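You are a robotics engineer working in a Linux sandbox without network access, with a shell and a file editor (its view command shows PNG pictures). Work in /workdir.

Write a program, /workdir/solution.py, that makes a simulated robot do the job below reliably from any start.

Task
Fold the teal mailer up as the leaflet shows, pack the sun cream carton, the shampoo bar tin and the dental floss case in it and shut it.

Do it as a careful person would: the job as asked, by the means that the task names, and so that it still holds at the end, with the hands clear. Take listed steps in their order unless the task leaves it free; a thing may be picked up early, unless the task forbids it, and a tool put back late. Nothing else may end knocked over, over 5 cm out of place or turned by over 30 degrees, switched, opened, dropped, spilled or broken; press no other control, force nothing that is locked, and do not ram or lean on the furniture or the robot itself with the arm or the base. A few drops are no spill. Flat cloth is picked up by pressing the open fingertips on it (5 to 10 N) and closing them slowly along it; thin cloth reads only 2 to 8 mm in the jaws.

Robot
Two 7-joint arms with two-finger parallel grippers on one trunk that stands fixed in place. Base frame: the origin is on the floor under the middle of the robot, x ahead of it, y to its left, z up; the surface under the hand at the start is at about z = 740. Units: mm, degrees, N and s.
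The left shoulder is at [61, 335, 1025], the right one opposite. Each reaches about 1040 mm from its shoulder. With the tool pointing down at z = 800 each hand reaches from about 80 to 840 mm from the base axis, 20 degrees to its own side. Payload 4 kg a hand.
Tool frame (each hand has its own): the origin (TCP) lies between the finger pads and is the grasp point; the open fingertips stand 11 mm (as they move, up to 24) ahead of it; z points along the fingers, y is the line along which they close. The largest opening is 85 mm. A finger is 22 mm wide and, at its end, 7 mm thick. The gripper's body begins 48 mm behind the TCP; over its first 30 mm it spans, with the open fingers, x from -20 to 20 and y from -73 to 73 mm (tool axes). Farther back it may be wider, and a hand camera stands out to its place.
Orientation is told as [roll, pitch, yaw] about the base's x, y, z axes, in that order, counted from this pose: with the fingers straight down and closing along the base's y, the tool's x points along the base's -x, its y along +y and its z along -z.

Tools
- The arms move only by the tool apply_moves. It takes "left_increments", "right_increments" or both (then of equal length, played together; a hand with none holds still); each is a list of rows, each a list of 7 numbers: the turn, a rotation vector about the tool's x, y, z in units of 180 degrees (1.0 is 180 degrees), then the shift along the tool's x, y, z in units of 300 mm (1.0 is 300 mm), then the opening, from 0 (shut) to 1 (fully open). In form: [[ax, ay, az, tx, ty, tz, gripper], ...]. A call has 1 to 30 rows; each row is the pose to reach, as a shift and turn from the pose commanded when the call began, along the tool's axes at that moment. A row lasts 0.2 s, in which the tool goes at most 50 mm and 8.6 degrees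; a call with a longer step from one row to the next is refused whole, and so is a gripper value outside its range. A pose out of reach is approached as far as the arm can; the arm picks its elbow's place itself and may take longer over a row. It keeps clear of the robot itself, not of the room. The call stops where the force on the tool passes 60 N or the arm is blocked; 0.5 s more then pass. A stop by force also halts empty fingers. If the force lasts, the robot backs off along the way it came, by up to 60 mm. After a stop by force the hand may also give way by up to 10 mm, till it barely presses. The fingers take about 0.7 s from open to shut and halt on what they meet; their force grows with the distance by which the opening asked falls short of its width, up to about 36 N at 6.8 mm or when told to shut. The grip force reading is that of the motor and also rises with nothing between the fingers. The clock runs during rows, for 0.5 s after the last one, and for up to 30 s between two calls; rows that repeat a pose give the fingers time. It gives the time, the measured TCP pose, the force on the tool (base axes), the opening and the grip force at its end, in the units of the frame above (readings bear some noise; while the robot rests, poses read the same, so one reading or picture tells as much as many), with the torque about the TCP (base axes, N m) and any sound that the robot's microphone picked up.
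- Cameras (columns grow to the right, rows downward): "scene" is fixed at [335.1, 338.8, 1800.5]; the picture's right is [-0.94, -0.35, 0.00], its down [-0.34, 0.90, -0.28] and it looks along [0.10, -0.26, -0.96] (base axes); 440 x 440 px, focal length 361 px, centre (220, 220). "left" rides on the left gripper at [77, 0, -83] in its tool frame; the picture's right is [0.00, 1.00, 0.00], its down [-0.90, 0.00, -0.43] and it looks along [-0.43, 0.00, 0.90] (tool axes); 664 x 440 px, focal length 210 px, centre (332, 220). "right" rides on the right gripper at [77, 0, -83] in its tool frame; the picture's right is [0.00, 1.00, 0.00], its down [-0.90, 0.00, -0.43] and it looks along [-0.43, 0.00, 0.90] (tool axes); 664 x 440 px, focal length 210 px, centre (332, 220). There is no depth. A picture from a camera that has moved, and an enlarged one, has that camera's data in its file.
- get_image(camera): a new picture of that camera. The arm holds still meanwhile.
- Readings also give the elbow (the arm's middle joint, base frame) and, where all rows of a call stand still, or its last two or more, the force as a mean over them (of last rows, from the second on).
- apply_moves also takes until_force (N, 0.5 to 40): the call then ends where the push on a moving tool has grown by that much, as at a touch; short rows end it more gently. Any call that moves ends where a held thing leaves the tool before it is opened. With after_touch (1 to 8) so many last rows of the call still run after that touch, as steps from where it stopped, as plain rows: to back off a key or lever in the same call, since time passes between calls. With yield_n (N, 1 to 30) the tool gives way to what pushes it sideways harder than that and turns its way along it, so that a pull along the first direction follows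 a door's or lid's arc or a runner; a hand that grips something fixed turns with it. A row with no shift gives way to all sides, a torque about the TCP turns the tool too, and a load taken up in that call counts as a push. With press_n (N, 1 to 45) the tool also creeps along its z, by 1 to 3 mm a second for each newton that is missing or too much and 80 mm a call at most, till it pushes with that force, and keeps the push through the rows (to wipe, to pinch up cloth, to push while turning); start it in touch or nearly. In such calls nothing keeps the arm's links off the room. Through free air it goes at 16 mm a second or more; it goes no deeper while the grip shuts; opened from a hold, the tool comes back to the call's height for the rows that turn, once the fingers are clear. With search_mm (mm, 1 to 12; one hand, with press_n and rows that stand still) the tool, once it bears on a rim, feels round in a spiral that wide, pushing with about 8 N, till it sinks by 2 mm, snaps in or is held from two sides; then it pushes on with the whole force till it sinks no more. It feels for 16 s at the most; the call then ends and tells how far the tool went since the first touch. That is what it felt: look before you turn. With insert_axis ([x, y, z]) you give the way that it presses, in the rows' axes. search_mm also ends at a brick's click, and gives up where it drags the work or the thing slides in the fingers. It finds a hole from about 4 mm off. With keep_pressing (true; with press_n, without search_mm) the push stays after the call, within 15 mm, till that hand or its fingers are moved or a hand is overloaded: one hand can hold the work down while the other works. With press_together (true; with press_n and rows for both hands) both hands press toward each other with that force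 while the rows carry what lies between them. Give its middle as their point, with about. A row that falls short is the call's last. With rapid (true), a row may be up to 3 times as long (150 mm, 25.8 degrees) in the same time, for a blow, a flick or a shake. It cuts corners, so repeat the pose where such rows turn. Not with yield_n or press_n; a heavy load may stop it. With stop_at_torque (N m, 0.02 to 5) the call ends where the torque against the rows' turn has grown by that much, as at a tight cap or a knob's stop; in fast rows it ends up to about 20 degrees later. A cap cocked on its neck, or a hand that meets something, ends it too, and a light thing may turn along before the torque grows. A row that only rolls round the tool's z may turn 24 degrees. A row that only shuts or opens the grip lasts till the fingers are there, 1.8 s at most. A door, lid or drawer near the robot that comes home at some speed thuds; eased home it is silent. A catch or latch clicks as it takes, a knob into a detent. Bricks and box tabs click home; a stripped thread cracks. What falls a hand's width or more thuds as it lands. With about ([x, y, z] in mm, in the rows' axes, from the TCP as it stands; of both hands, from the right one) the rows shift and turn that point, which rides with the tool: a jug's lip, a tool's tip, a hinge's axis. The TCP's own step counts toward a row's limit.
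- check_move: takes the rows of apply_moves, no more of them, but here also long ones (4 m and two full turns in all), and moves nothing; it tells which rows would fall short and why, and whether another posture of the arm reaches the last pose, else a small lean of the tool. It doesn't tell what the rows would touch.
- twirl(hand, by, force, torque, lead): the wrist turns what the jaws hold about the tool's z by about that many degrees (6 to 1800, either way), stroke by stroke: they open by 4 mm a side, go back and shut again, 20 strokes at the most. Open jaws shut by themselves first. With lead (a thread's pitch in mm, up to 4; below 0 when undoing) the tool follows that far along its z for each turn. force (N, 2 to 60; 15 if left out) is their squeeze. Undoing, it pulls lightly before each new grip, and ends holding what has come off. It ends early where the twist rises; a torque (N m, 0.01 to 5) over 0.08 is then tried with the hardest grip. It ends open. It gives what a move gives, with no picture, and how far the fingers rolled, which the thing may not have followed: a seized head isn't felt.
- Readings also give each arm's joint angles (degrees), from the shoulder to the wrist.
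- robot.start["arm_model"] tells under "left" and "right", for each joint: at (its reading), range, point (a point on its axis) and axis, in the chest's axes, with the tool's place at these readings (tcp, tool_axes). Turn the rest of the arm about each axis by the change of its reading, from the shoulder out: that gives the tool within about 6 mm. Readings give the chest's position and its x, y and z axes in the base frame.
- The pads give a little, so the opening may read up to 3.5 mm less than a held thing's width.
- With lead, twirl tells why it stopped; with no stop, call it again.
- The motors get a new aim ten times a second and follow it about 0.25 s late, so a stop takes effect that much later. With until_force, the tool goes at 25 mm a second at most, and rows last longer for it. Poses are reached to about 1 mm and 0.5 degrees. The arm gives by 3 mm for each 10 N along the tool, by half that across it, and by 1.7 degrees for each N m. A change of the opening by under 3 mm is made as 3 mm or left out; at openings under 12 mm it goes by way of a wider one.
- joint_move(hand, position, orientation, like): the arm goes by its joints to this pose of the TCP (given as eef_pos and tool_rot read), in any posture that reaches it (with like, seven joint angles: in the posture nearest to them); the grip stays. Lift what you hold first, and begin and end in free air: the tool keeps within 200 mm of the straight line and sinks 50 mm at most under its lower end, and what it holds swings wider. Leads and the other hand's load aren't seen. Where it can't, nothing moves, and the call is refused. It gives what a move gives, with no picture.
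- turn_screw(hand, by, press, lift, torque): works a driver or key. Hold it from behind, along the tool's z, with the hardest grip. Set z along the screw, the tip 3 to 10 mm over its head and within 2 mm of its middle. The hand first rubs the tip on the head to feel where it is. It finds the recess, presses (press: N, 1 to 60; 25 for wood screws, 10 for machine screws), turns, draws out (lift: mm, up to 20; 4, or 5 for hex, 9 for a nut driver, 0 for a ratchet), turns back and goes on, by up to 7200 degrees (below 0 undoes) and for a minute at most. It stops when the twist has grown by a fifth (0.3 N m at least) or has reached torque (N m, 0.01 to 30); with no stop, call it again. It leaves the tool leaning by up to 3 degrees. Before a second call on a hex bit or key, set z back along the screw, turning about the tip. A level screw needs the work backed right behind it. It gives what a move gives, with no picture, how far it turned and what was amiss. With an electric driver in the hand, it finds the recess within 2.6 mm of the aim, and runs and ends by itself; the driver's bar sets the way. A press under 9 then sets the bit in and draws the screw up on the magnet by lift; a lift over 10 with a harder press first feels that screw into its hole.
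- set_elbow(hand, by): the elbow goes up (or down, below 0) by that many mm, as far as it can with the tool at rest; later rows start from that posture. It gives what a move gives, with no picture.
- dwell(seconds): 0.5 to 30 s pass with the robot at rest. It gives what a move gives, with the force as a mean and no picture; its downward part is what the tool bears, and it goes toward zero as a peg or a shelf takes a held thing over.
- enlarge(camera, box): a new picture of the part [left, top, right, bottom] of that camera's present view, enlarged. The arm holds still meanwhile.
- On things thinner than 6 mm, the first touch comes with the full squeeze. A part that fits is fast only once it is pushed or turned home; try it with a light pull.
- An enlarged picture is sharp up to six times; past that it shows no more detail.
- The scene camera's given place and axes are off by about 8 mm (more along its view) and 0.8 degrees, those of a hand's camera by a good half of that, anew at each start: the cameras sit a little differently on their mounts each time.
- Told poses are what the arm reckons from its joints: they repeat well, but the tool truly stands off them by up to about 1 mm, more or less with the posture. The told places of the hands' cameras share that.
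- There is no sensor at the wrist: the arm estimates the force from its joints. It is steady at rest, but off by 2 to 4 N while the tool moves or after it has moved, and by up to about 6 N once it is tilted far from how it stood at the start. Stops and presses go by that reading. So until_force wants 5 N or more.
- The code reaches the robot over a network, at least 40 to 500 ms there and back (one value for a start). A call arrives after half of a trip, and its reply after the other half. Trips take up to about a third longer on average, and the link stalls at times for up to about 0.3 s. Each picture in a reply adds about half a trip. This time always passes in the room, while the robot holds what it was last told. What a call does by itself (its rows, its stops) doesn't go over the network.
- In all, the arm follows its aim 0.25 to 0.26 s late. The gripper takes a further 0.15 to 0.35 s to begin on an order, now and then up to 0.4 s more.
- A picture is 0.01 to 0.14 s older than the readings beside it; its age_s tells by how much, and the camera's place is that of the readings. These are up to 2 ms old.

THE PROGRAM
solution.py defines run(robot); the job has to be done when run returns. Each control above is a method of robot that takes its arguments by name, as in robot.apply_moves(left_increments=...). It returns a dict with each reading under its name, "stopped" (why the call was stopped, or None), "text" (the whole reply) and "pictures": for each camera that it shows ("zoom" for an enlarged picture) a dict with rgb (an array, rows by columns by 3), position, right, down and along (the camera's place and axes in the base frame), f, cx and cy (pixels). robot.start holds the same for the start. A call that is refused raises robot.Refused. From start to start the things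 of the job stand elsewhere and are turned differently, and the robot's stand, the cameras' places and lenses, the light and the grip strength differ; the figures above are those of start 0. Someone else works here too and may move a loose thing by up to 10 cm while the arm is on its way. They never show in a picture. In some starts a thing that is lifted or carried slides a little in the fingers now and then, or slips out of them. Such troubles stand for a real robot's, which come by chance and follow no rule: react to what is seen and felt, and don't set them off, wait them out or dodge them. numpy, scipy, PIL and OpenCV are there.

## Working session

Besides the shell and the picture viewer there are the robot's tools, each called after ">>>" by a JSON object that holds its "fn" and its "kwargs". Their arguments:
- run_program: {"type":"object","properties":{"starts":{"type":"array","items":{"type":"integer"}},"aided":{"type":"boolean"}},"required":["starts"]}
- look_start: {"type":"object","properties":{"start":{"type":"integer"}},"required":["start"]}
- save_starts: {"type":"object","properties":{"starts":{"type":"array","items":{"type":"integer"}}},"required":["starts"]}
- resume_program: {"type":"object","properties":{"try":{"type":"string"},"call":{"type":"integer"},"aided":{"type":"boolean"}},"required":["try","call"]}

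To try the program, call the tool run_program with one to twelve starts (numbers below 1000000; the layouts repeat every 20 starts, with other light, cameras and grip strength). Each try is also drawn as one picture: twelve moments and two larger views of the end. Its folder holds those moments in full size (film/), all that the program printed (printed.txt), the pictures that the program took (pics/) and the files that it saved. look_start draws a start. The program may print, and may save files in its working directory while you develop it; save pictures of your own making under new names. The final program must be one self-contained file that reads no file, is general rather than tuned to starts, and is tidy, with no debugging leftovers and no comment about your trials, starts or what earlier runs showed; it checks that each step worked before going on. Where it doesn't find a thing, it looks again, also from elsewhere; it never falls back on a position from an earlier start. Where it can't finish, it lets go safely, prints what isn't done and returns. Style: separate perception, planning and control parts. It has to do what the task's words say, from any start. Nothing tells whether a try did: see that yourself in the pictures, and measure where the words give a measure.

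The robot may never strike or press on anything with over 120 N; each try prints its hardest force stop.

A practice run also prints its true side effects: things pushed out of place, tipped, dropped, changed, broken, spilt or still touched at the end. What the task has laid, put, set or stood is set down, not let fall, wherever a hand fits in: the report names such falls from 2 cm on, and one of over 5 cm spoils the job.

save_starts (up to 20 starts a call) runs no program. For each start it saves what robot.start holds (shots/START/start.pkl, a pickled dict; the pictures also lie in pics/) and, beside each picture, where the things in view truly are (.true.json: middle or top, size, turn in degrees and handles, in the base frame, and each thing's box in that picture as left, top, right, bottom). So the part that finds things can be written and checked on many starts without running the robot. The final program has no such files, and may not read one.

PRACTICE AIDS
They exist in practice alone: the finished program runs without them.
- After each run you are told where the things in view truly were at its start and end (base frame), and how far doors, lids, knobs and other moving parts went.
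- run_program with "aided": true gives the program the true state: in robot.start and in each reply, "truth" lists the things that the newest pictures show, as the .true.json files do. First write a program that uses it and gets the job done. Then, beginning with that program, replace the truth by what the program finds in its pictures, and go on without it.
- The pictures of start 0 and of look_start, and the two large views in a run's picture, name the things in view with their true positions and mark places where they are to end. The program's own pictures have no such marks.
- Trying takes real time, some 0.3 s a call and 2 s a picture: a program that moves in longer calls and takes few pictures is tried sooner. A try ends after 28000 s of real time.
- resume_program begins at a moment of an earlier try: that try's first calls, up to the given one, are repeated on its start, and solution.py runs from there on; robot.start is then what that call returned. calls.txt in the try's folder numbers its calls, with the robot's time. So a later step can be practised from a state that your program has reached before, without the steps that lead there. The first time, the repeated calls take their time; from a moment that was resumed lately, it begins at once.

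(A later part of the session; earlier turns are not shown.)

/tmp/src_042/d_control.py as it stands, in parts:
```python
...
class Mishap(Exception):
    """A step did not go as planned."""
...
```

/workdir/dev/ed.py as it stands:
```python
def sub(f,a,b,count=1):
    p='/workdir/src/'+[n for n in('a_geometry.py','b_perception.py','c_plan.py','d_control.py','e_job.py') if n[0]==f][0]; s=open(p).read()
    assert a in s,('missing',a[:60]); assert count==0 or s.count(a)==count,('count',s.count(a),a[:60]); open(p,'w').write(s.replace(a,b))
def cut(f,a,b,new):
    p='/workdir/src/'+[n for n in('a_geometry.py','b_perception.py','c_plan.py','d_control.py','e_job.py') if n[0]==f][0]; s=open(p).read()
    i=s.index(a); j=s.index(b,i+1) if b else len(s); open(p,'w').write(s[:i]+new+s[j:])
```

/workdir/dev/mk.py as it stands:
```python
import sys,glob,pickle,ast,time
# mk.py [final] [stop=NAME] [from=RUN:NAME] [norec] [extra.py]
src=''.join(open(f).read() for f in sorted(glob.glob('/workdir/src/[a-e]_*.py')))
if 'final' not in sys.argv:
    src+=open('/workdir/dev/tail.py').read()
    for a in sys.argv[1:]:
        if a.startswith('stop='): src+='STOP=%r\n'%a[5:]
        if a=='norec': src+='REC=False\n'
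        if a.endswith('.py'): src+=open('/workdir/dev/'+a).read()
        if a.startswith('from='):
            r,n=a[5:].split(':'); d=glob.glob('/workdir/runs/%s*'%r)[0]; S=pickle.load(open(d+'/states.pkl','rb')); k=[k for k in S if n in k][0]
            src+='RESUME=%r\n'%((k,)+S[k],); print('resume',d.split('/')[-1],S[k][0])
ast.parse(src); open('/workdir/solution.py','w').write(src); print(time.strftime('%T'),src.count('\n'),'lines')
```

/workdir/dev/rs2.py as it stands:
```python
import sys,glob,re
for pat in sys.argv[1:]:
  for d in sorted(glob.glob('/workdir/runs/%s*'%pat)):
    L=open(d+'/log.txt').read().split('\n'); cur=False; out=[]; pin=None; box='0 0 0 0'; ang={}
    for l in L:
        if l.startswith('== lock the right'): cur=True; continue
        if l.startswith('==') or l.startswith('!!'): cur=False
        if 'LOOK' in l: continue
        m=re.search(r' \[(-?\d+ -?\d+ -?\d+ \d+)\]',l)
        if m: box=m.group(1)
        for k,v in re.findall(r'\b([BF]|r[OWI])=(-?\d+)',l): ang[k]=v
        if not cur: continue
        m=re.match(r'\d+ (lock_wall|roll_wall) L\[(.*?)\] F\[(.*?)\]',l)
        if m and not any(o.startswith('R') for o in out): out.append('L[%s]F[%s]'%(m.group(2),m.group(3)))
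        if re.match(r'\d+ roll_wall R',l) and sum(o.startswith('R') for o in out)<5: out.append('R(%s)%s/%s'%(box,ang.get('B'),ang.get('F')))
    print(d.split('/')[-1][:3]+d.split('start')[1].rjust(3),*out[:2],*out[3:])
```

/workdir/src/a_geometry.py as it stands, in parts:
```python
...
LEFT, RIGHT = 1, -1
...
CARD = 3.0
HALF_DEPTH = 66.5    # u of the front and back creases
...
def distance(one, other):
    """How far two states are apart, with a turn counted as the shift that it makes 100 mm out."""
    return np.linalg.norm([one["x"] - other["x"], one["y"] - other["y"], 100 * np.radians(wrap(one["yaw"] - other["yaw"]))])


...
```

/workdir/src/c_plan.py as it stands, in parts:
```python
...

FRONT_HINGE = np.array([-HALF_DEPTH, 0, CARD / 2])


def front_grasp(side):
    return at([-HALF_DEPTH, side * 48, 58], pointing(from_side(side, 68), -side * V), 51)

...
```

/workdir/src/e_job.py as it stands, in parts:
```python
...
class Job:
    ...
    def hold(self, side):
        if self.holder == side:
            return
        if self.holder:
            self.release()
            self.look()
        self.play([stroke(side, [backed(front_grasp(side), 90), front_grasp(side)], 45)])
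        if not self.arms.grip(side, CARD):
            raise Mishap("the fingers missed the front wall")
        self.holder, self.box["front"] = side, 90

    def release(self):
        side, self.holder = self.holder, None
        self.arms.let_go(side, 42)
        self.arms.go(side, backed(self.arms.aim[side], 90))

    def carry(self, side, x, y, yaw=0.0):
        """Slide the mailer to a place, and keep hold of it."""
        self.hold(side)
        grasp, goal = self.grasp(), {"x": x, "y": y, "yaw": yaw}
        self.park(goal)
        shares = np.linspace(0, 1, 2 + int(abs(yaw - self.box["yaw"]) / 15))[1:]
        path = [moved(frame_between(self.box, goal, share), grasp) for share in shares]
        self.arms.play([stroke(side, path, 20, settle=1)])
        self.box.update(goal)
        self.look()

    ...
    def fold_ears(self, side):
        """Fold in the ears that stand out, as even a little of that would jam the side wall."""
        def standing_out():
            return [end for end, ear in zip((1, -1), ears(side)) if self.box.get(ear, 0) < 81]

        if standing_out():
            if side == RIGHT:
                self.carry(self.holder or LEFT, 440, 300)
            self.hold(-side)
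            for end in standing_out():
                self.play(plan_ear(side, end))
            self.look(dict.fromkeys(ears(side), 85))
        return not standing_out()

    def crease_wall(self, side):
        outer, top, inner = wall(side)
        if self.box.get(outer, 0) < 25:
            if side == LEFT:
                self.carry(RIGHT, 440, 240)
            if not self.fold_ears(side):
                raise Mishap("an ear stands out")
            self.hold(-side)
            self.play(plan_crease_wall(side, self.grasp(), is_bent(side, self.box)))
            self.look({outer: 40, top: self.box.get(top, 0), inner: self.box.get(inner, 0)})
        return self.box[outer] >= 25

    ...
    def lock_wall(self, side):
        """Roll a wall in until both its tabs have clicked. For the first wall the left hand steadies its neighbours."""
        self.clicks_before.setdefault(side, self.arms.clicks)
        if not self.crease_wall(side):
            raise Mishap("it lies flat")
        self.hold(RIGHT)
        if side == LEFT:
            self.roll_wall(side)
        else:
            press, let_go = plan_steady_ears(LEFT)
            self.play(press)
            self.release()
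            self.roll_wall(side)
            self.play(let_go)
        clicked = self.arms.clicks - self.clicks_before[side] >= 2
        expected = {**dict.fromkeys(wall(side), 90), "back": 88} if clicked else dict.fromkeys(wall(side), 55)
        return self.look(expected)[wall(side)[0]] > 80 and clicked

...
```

>>> {"fn": "run_program", "kwargs": {"starts": [25,38,40,41], "aided": true}}

```text
start 25: the program ran to its end; ended at 339 s after 158 calls; force stops 0; side effects: post box front is still touched; picture: runs/063_start25/film.png
truly, at the start (base frame, mm): teal mailer middle [402.0, 168.0, 741.0], turned -120.0 degrees; sun cream carton middle [422.0, -209.0, 756.0], turned -83.0 degrees; teal mailer inside top [405.0, 166.0, 743.0], turned -120.0 degrees; shampoo bar tin middle [501.0, -191.0, 755.0], turned -94.0 degrees; dental floss case middle [587.0, -205.0, 754.0], turned -80.0 degrees; toiletry board middle [507.0, -202.0, 745.0], turned -86.0 degrees; teal mailer right lid wing middle [518.0, -42.0, 741.0], turned to 0.0 degrees (shut 90.0, open 0.0); teal mailer left back ear middle [557.0, 235.0, 741.0], turned to 0.0 degrees (shut 90.0, open 0.0); teal mailer left outer wall middle [474.0, 294.0, 741.0], turned to 0.0 degrees (shut 90.0, open 0.0); teal mailer left wall top middle [494.0, 329.0, 741.0], turned to 0.0 degrees (shut 90.0, open 0.0); teal mailer back wall middle [491.0, 117.0, 741.0], turned to -0.0 degrees (shut 90.0, open 0.0); teal mailer left inner wall middle [514.0, 363.0, 741.0], turned to 0.0 degrees (shut 90.0, open 0.0); teal mailer right back ear middle [423.0, 1.0, 741.0], turned to 0.0 degrees (shut 90.0, open 0.0); teal mailer left front ear middle [381.0, 336.0, 741.0], turned to -0.0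 degrees (shut 90.0, open 0.0); teal mailer left lid wing middle [642.0, 174.0, 741.0], turned to 0.0 degrees (shut 90.0, open 0.0); teal mailer front wall middle [313.0, 220.0, 741.0], turned to 0.0 degrees (shut 90.0, open 0.0)
truly, at the end (base frame, mm): teal mailer middle [439.0, 239.0, 742.0], turned -90.0 degrees; sun cream carton middle [422.0, -209.0, 756.0], turned -83.0 degrees; teal mailer inside top [443.0, 239.0, 744.0], turned -90.0 degrees; shampoo bar tin middle [501.0, -191.0, 755.0], turned -94.0 degrees; dental floss case middle [587.0, -205.0, 754.0], turned -80.0 degrees; teal mailer front wall middle [373.0, 239.0, 778.0], turned to 90.2 degrees (shut 90.0, open 0.0); teal mailer right front ear middle [404.0, 134.0, 778.0], turned to 89.6 degrees (shut 90.0, open 0.0); teal mailer right inner wall middle [440.0, 138.0, 780.0], turned to 88.6 degrees (shut 90.0, open 0.0); teal mailer right wall top middle [440.0, 135.0, 816.0], turned to 90.8 degrees (shut 90.0, open 0.0); teal mailer right back ear middle [477.0, 135.0, 778.0], turned to 89.6 degrees (shut 90.0, open 0.0); teal mailer back wall middle [507.0, 240.0, 779.0], turned to 89.2 degrees (shut 90.0, open 0.0); teal mailer left inner wall middle [439.0, 341.0, 778.0], turned to 85.5 degrees (shut 90.0, open 0.0); teal mailer left wall top middle [439.0, 345.0, 814.0], turned to 94.0 degrees (shut 90.0, open 0.0); teal mailer left outer wall middle [439.0, 348.0, 778.0], turned to 89.6 degrees (shut 90.0, open 0.0); teal mailer lid middle [531.0, 240.0, 875.0], turned to -21.0 degrees (shut 90.0, open 0.0); teal mailer left lid wing middle [531.0, 365.0, 875.0], turned to 0.2 degrees (shut 90.0, open 0.0)
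truly, parts that move: teal mailer right lid wing turns from 90 (shut) to 0 (open) degrees: 0 at the start, 0 to 1.2 on the way, 1 at the end; teal mailer left back ear turns from 90 (shut) to 0 (open) degrees: 0 at the start, -5.5 to 159.9 on the way, 89.6 at the end; teal mailer left outer wall turns from 90 (shut) to 0 (open) degrees: 0 at the start, 0 to 90.3 on the way, 89.6 at the end; teal mailer left wall top turns from 90 (shut) to 0 (open) degrees: 0 at the start, 0 to 99.4 on the way, 94 at the end; teal mailer back wall turns from 90 (shut) to 0 (open) degrees: -0 at the start, -0.1 to 138.3 on the way, 89.2 at the end; teal mailer left inner wall turns from 90 (shut) to 0 (open) degrees: 0 at the start, 0 to 107.2 on the way, 85.5 at the end; teal mailer right back ear turns from 90 (shut) to 0 (open) degrees: 0 at the start, -0.8 to 159.5 on the way, 89.6 at the end; teal mailer left front ear turns from 90 (shut) to 0 (open) degrees: -0 at the start, -15 to 160.1 on the way, 89.6 at the end

start 38: the program ran to its end; ended at 328 s after 157 calls; force stops 0; side effects: post box front is still touched; picture: runs/063_start38/film.png
truly, at the start (base frame, mm): teal mailer middle [443.0, 238.0, 741.0], turned -85.0 degrees; sun cream carton middle [475.0, -141.0, 756.0], turned -86.0 degrees; teal mailer inside top [447.0, 238.0, 743.0], turned -85.0 degrees; shampoo bar tin middle [555.0, -128.0, 755.0], turned -97.0 degrees; dental floss case middle [640.0, -147.0, 754.0], turned -83.0 degrees; teal mailer back wall middle [546.0, 248.0, 741.0], turned to -0.0 degrees (shut 90.0, open 0.0); toiletry board middle [560.0, -140.0, 745.0], turned -89.0 degrees; teal mailer right back ear middle [557.0, 113.0, 741.0], turned to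 0.0 degrees (shut 90.0, open 0.0); teal mailer right outer wall middle [457.0, 93.0, 741.0], turned to 0.0 degrees (shut 90.0, open 0.0); teal mailer front wall middle [341.0, 228.0, 741.0], turned to 0.0 degrees (shut 90.0, open 0.0); teal mailer lid middle [646.0, 257.0, 741.0], turned to 0.0 degrees (shut 90.0, open 0.0); teal mailer left back ear middle [531.0, 382.0, 741.0], turned to 0.0 degrees (shut 90.0, open 0.0); teal mailer left outer wall middle [429.0, 382.0, 741.0], turned to 0.0 degrees (shut 90.0, open 0.0); teal mailer right wall top middle [461.0, 54.0, 741.0], turned to 0.0 degrees (shut 90.0, open 0.0); teal mailer right lid wing middle [659.0, 133.0, 741.0], turned to 0.0 degrees (shut 90.0, open 0.0); teal mailer right front ear middle [355.0, 94.0, 741.0], turned to -0.0 degrees (shut 90.0, open 0.0)
truly, at the end (base frame, mm): teal mailer middle [439.0, 240.0, 742.0], turned -90.0 degrees; sun cream carton middle [475.0, -141.0, 756.0], turned -86.0 degrees; teal mailer inside top [443.0, 240.0, 743.0], turned -90.0 degrees; shampoo bar tin middle [555.0, -128.0, 755.0], turned -97.0 degrees; dental floss case middle [640.0, -147.0, 754.0], turned -83.0 degrees; teal mailer front wall middle [373.0, 240.0, 778.0], turned to 90.4 degrees (shut 90.0, open 0.0); teal mailer right inner wall middle [439.0, 138.0, 778.0], turned to 88.9 degrees (shut 90.0, open 0.0); teal mailer right wall top middle [439.0, 134.0, 814.0], turned to 90.6 degrees (shut 90.0, open 0.0); teal mailer right outer wall middle [439.0, 131.0, 778.0], turned to 89.6 degrees (shut 90.0, open 0.0); teal mailer right back ear middle [476.0, 135.0, 777.0], turned to 89.6 degrees (shut 90.0, open 0.0); teal mailer back wall middle [506.0, 240.0, 778.0], turned to 89.3 degrees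 (shut 90.0, open 0.0); teal mailer left front ear middle [403.0, 345.0, 777.0], turned to 89.6 degrees (shut 90.0, open 0.0); teal mailer left inner wall middle [439.0, 341.0, 778.0], turned to 87.3 degrees (shut 90.0, open 0.0); teal mailer left wall top middle [439.0, 345.0, 814.0], turned to 92.2 degrees (shut 90.0, open 0.0); teal mailer left outer wall middle [439.0, 348.0, 778.0], turned to 89.6 degrees (shut 90.0, open 0.0); teal mailer lid middle [530.0, 240.0, 875.0], turned to -20.5 degrees (shut 90.0, open 0.0)
truly, parts that move: teal mailer back wall turns from 90 (shut) to 0 (open) degrees: -0 at the start, -0 to 139.9 on the way, 89.3 at the end; teal mailer right back ear turns from 90 (shut) to 0 (open) degrees: 0 at the start, -0.7 to 159.3 on the way, 89.6 at the end; teal mailer right outer wall turns from 90 (shut) to 0 (open) degrees: 0 at the start, -0.1 to 90.3 on the way, 89.6 at the end; teal mailer front wall turns from 90 (shut) to 0 (open) degrees: 0 at the start, 0 to 141.2 on the way, 90.4 at the end; teal mailer lid turns from 90 (shut) to 0 (open) degrees: 0 at the start, -42.5 to 25.9 on the way, -20.5 at the end; teal mailer left back ear turns from 90 (shut) to 0 (open) degrees: 0 at the start, -8 to 162.3 on the way, 89.6 at the end; teal mailer left outer wall turns from 90 (shut) to 0 (open) degrees: 0 at the start, 0 to 90.3 on the way, 89.6 at the end; teal mailer right wall top turns from 90 (shut) to 0 (open) degrees: 0 at the start, 0 to 98.2 on the way, 90.6 at the end

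start 40: the program ran to its end; ended at 342 s after 166 calls; force stops 0; side effects: post box front is still touched; picture: runs/063_start40/film.png
truly, at the start (base frame, mm): teal mailer middle [354.0, 146.0, 741.0], turned -99.0 degrees; sun cream carton middle [333.0, -232.0, 756.0], turned -76.0 degrees; teal mailer inside top [358.0, 145.0, 743.0], turned -99.0 degrees; shampoo bar tin middle [410.0, -205.0, 755.0], turned -87.0 degrees; dental floss case middle [497.0, -209.0, 754.0], turned -73.0 degrees; teal mailer lid middle [557.0, 114.0, 741.0], turned to 0.0 degrees (shut 90.0, open 0.0); toiletry board middle [417.0, -216.0, 745.0], turned -79.0 degrees; teal mailer back wall middle [456.0, 130.0, 741.0], turned to -0.0 degrees (shut 90.0, open 0.0); teal mailer tuck flap middle [653.0, 100.0, 741.0], turned to -0.0 degrees (shut 90.0, open 0.0); teal mailer right lid wing middle [538.0, -9.0, 741.0], turned to 0.0 degrees (shut 90.0, open 0.0); teal mailer left lid wing middle [576.0, 237.0, 741.0], turned to 0.0 degrees (shut 90.0, open 0.0); teal mailer right back ear middle [435.0, -3.0, 741.0], turned to 0.0 degrees (shut 90.0, open 0.0); teal mailer left back ear middle [476.0, 264.0, 741.0], turned to 0.0 degrees (shut 90.0, open 0.0); teal mailer right inner wall middle [320.0, -76.0, 741.0], turned to 0.0 degrees (shut 90.0, open 0.0); teal mailer right outer wall middle [332.0, 2.0, 741.0], turned to 0.0 degrees (shut 90.0, open 0.0); teal mailer left outer wall middle [377.0, 289.0, 741.0], turned to 0.0 degrees (shut 90.0, open 0.0)
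truly, at the end (base frame, mm): teal mailer middle [441.0, 239.0, 742.0], turned -90.0 degrees; sun cream carton middle [333.0, -232.0, 756.0], turned -76.0 degrees; teal mailer inside top [445.0, 239.0, 743.0], turned -90.0 degrees; shampoo bar tin middle [410.0, -205.0, 755.0], turned -87.0 degrees; dental floss case middle [497.0, -209.0, 754.0], turned -73.0 degrees; teal mailer front wall middle [375.0, 240.0, 778.0], turned to 90.1 degrees (shut 90.0, open 0.0); teal mailer right front ear middle [404.0, 135.0, 777.0], turned to 89.6 degrees (shut 90.0, open 0.0); teal mailer right inner wall middle [440.0, 138.0, 779.0], turned to 89.1 degrees (shut 90.0, open 0.0); teal mailer right wall top middle [440.0, 134.0, 815.0], turned to 90.3 degrees (shut 90.0, open 0.0); teal mailer right outer wall middle [440.0, 131.0, 778.0], turned to 89.6 degrees (shut 90.0, open 0.0); teal mailer right back ear middle [477.0, 134.0, 777.0], turned to 89.6 degrees (shut 90.0, open 0.0); teal mailer back wall middle [508.0, 239.0, 778.0], turned to 89.4 degrees (shut 90.0, open 0.0); teal mailer left front ear middle [406.0, 345.0, 777.0], turned to 89.6 degrees (shut 90.0, open 0.0); teal mailer left inner wall middle [442.0, 341.0, 778.0], turned to 87.3 degrees (shut 90.0, open 0.0); teal mailer left wall top middle [442.0, 345.0, 814.0], turned to 92.1 degrees (shut 90.0, open 0.0); teal mailer left outer wall middle [442.0, 348.0, 778.0], turned to 89.6 degrees (shut 90.0, open 0.0)
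truly, parts that move: teal mailer lid turns from 90 (shut) to 0 (open) degrees: 0 at the start, -44.3 to 25.9 on the way, -22.7 at the end; teal mailer back wall turns from 90 (shut) to 0 (open) degrees: -0 at the start, -0 to 140.8 on the way, 89.4 at the end; teal mailer tuck flap turns from 90 (shut) to 0 (open) degrees: -0 at the start, -0 to -0 on the way, -0 at the end; teal mailer right lid wing turns from 90 (shut) to 0 (open) degrees: 0 at the start, -0.1 to 1.1 on the way, -0.1 at the end; teal mailer left lid wing turns from 90 (shut) to 0 (open) degrees: 0 at the start, -1.3 to 9.9 on the way, 0.2 at the end; teal mailer right back ear turns from 90 (shut) to 0 (open) degrees: 0 at the start, -0.6 to 159.7 on the way, 89.6 at the end; teal mailer left back ear turns from 90 (shut) to 0 (open) degrees: 0 at the start, -9.9 to 160.8 on the way, 89.6 at the end; teal mailer right inner wall turns from 90 (shut) to 0 (open) degrees: 0 at the start, 0 to 109.2 on the way, 89.1 at the end

start 41: the program ran to its end; ended at 315 s after 158 calls; force stops 0; side effects: post box front is still touched; picture: runs/063_start41/film.png
truly, at the start (base frame, mm): teal mailer middle [427.0, 112.0, 741.0], turned -105.0 degrees; sun cream carton middle [396.0, -327.0, 756.0], turned -70.0 degrees; teal mailer inside top [431.0, 111.0, 743.0], turned -105.0 degrees; shampoo bar tin middle [469.0, -292.0, 755.0], turned -81.0 degrees; dental floss case middle [556.0, -286.0, 754.0], turned -67.0 degrees; teal mailer back wall middle [527.0, 86.0, 741.0], turned to -0.0 degrees (shut 90.0, open 0.0); teal mailer front wall middle [328.0, 139.0, 741.0], turned to 0.0 degrees (shut 90.0, open 0.0); teal mailer left outer wall middle [464.0, 252.0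, 741.0], turned to 0.0 degrees (shut 90.0, open 0.0); toiletry board middle [477.0, -302.0, 745.0], turned -73.0 degrees; teal mailer left back ear middle [560.0, 216.0, 741.0], turned to 0.0 degrees (shut 90.0, open 0.0); teal mailer left front ear middle [363.0, 269.0, 741.0], turned to -0.0 degrees (shut 90.0, open 0.0); teal mailer left wall top middle [475.0, 291.0, 741.0], turned to 0.0 degrees (shut 90.0, open 0.0); teal mailer right outer wall middle [390.0, -28.0, 741.0], turned to 0.0 degrees (shut 90.0, open 0.0); teal mailer right back ear middle [491.0, -45.0, 741.0], turned to 0.0 degrees (shut 90.0, open 0.0); teal mailer right front ear middle [294.0, 8.0, 741.0], turned to -0.0 degrees (shut 90.0, open 0.0); teal mailer lid middle [625.0, 59.0, 741.0], turned to 0.0 degrees (shut 90.0, open 0.0)
truly, at the end (base frame, mm): teal mailer middle [439.0, 241.0, 742.0], turned -90.0 degrees; sun cream carton middle [396.0, -327.0, 756.0], turned -70.0 degrees; teal mailer inside top [443.0, 241.0, 744.0], turned -90.0 degrees; shampoo bar tin middle [469.0, -292.0, 755.0], turned -81.0 degrees; dental floss case middle [556.0, -286.0, 754.0], turned -67.0 degrees; teal mailer front wall middle [373.0, 241.0, 778.0], turned to 90.3 degrees (shut 90.0, open 0.0); teal mailer right front ear middle [403.0, 136.0, 778.0], turned to 89.6 degrees (shut 90.0, open 0.0); teal mailer right inner wall middle [439.0, 140.0, 780.0], turned to 92.1 degrees (shut 90.0, open 0.0); teal mailer right wall top middle [439.0, 136.0, 816.0], turned to 87.3 degrees (shut 90.0, open 0.0); teal mailer right outer wall middle [439.0, 132.0, 779.0], turned to 89.6 degrees (shut 90.0, open 0.0); teal mailer right back ear middle [476.0, 136.0, 778.0], turned to 89.6 degrees (shut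 90.0, open 0.0); teal mailer back wall middle [506.0, 241.0, 779.0], turned to 89.2 degrees (shut 90.0, open 0.0); teal mailer left front ear middle [403.0, 346.0, 777.0], turned to 89.6 degrees (shut 90.0, open 0.0); teal mailer left inner wall middle [439.0, 342.0, 778.0], turned to 87.1 degrees (shut 90.0, open 0.0); teal mailer left wall top middle [439.0, 346.0, 814.0], turned to 92.4 degrees (shut 90.0, open 0.0); teal mailer left outer wall middle [439.0, 349.0, 778.0], turned to 89.6 degrees (shut 90.0, open 0.0)
truly, parts that move: teal mailer back wall turns from 90 (shut) to 0 (open) degrees: -0 at the start, -0 to 139.4 on the way, 89.2 at the end; teal mailer front wall turns from 90 (shut) to 0 (open) degrees: 0 at the start, 0 to 141.8 on the way, 90.3 at the end; teal mailer left outer wall turns from 90 (shut) to 0 (open) degrees: 0 at the start, -0.1 to 90.3 on the way, 89.6 at the end; teal mailer left back ear turns from 90 (shut) to 0 (open) degrees: 0 at the start, -6.9 to 163.1 on the way, 89.6 at the end; teal mailer left front ear turns from 90 (shut) to 0 (open) degrees: -0 at the start, -13.9 to 159.7 on the way, 89.6 at the end; teal mailer left wall top turns from 90 (shut) to 0 (open) degrees: 0 at the start, 0 to 98.5 on the way, 92.4 at the end; teal mailer right outer wall turns from 90 (shut) to 0 (open) degrees: 0 at the start, -1.4 to 90.3 on the way, 89.6 at the end; teal mailer right back ear turns from 90 (shut) to 0 (open) degrees: 0 at the start, -0.7 to 159.2 on the way, 89.6 at the end
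```

```bash
cd /workdir/dev; python3 rs2.py 063; W=170 ./lg 063 "roll_wall.*(click|stop| e[0-9])|!!|lock_wall.*B=" ; python3 mk.py
```

```text
063 25 L[26 108 84]F[0 1 -1] L[1 108 71]F[1 0 6] R(-1 -2 0 0)87/90 R(-1 0 0 1)87/90 R(-1 1 0 0)87/90 R(-1 1 0 0)87/90
063 38 L[27 106 84]F[-2 0 0] L[2 107 71]F[0 1 5] R(1 0 0 0)88/90 R(1 4 -1 0)88/90 R(1 4 -1 0)88/90 R(1 4 -1 0)88/90
063 40 L[27 108 86]F[0 1 2] L[0 108 71]F[0 2 5] R(2 -2 -1 0)88/90 R(1 5 -2 0)88/90 R(1 5 -2 0)88/90 R(1 4 -2 0)88/90
063 41 L[28 107 85]F[-1 2 1] L[0 107 71]F[-2 1 9] R(1 0 -1 0)89/92 R(1 1 -1 1)89/92 R(1 1 -1 0)89/92 R(1 1 -1 0)89/92
## 063_start25
109 lock_wall L[1 108 71] F[1 0 6] w76 B=87 bf87.2/89.8 z85.1 w76.0 [-1 -2 0 0]  
121 roll_wall R[-8 -106 4] F[1 -3 2] w9 e22 rI=91 rW=89 bf?/89.6 z27.8 w9.2 [0 0 0 0] click, click stopped in row 15 (right hand): the force on the tool changed by as muc
123 roll_wall R[-8 -103 6] F[0 -1 4] w42 e22 rI=88 bf?/89.6 z28.0 w42.0  stopped in row 16 (right hand): the force on the tool changed by as much as
152 roll_wall L[-7 104 7] F[2 2 -2] w9 bf?/90.3 z30.8 w9.2 [0 -1 0 0] click, click 
153 roll_wall L[-7 104 4] F[0 0 0] w9 e22 lW=90 lI=90 bf?/90.2 z27.8 w9.2  stopped in row 12 (left hand): the force on the tool changed by as much as 
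155 roll_wall L[-7 104 5] F[0 -2 5] w42 e21 lW=94 lI=85 bf?/90.2 z27.3 w42.0  stopped in row 13 (left hand): the force on the tool changed by as much as 
## 063_start38
108 lock_wall L[2 107 71] F[0 1 5] w77 B=88 bf87.5/89.8 z84.5 w76.8  
117 roll_wall R[-6 -107 10] F[-2 -1 5] w9 e4 lBE=81 rW=71 lFE=83 rI=109 bf?/88.6 z34.3 w9.2 [2 -2 0 0]  
118 roll_wall R[-6 -107 10] F[-1 2 0] w16 e4 rW=78 rI=101 bf?/88.6 z34.3 w16.0  
119 roll_wall R[-6 -107 10] F[0 2 -1] w10 e4 bf?/88.6 z34.3 w9.6  
120 roll_wall R[-6 -106 4] F[-1 -1 3] w9 e22 rW=89 rI=92 bf?/88.6 z28.0 w9.2 [2 -1 -1 0] click, click stopped in row 15 (right hand): the force on the tool changed by as 
122 roll_wall R[-8 -102 6] F[-1 -1 2] w42 e22 rW=91 rI=89 bf?/88.7 z27.7 w42.0 [2 0 -2 0]  stopped in row 15 (right hand): the force on the tool changed by as much as
152 roll_wall L[-8 106 3] F[-2 2 3] w10 e22 lI=90 lW=91 bf?/90.3 z27.5 w9.6 [-1 0 0 0] click, click stopped in row 12 (left hand): the force on the tool changed by as muc
154 roll_wall L[-8 103 5] F[-4 0 4] w42 e21 lI=87 bf?/90.3 z27.1 w42.0  stopped in row 12 (left hand): the force on the tool changed by as much as 
## 063_start40
109 lock_wall L[0 108 71] F[0 2 5] w76 B=88 bf88.5/89.8 z85.1 w75.5  
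118 roll_wall R[-6 -105 10] F[0 0 4] w9 e4 q[34 75 -64 56 -118 -78 96] rI=109 lW=1 rW=71 bf?/89.0 z34.5 w9.2 [1 0 -1 0]  
119 roll_wall R[-6 -105 10] F[0 2 -1] w16 e4 q[34 75 -64 56 -118 -78 96] rI=102 rW=78 bf?/89.0 z34.6 w16.0  
120 roll_wall R[-6 -105 10] F[0 2 -1] w10 e4 q[34 75 -64 56 -118 -78 96] bf?/89.0 z34.6 w9.5  
121 roll_wall R[-6 -105 3] F[-1 1 0] w10 e22 q[34 75 -64 56 -117 -78 96] lBE=84 rI=91 rW=89 lFE=79 bf?/89.0 z27.7 w9.5 click, click stopped in row 16 (right hand): the fo
123 roll_wall R[-9 -103 6] F[0 0 0] w42 e22 q[34 75 -64 57 -117 -77 96] rI=89 bf?/89.1 z27.7 w42.2 [0 0 -2 0]  stopped in row 15 (right hand): the force on the tool chang
161 roll_wall L[-8 105 3] F[-1 1 4] w10 e22 lI=89 lW=91 bf?/90.0 z27.6 w9.5 click, click stopped in row 11 (left hand): the force on the tool changed by as much as 
163 roll_wall L[-8 104 6] F[-1 1 4] w42 e22 bf?/90.0 z27.6 w42.5  stopped in row 12 (left hand): the force on the tool changed by as much as 
## 063_start41
108 lock_wall L[0 107 71] F[-2 1 9] w74 B=89 bf89.1/90.2 z85.5 w73.6 [1 0 -1 0]  
117 roll_wall R[-8 -106 9] F[1 -1 2] w9 lBE=85 lFE=83 rI=110 rW=70 bf?/91.0 z33.0 w9.2 [1 0 -1 0]  stopped in row 4 (left hand): the held thing left the tool; the command
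121 roll_wall R[-7 -104 5] F[1 -2 2] w9 e23 rI=107 rW=73 bf?/90.9 z29.1 w9.2 [1 2 0 0]  stopped in row 15 (right hand): the force on the tool changed by as much as
123 roll_wall R[-8 -104 5] F[0 -1 4] w42 e21 F=88 lBE=83 rI=92 rW=88 bf?/87.8 z27.3 w42.4 click, click stopped in row 16 (right hand): the force on the tool changed by as
153 roll_wall L[-6 106 3] F[-2 0 4] w10 e22 lW=90 lI=90 bf?/90.3 z27.7 w9.7 [-2 0 0 0] click, click stopped in row 12 (left hand): the force on the tool changed by as muc
155 roll_wall L[-8 104 6] F[-2 0 4] w42 e22 lW=92 lI=87 bf?/90.3 z27.7 w42.0 [-2 0 0 0]  stopped in row 12 (left hand): the force on the tool changed by as much as 
10:15:07 1702 lines
```

```bash
cd /workdir/dev; cat > /tmp/e.py <<'E'
from ed import *
sub('c','''FRONT_HINGE = np.array([-HALF_DEPTH, 0, CARD / 2])
''','''FRONT_HINGE = np.array([-HALF_DEPTH, 0, CARD / 2])
RIGHT_HAND_REACH = 370.0   # the mailer's largest y at which the right hand gets at its front wall
WORK_PLACE = {RIGHT: {"x": 440.0, "y": 300.0, "yaw": 0.0},   # where the mailer stands for work on each side
              LEFT: {"x": 440.0, "y": 240.0, "yaw": 0.0}}
''')
sub('e','''            return
        if self.holder:
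            self.release()
''','''            return
        if side == RIGHT and self.box["y"] > RIGHT_HAND_REACH:
            self.carry(LEFT, **WORK_PLACE[RIGHT])
        if self.holder:
            self.release()
''')
sub('e','self.carry(self.holder or LEFT, 440, 300)','self.carry(self.holder or LEFT, **WORK_PLACE[side])')
sub('e','self.carry(RIGHT, 440, 240)','self.carry(RIGHT, **WORK_PLACE[side])')
sub('e','''            raise Mishap("it lies flat")
        self.hold(RIGHT)
''','''            raise Mishap("it lies flat")
        if distance(self.box, WORK_PLACE[side]) > 40:
            self.carry(self.holder or LEFT, **WORK_PLACE[side])
        self.hold(RIGHT)
''')
sub('e','def carry(self, side, x, y, yaw=0.0):','def carry(self, side, x, y, yaw):')
E
PYTHONPATH=. python3 /tmp/e.py; python3 mk.py; cat sm
```

```text
10:15:34 1709 lines
#!/bin/bash
# short summary of a run
for d in /workdir/runs/$1*; do echo "$(basename $d): $(grep -h '^== end' $d/log.txt | cut -c8-220)"; grep -h '^!!\|thud\|passed its limit\|blocked' $d/log.txt | cut -c1-170; done
```

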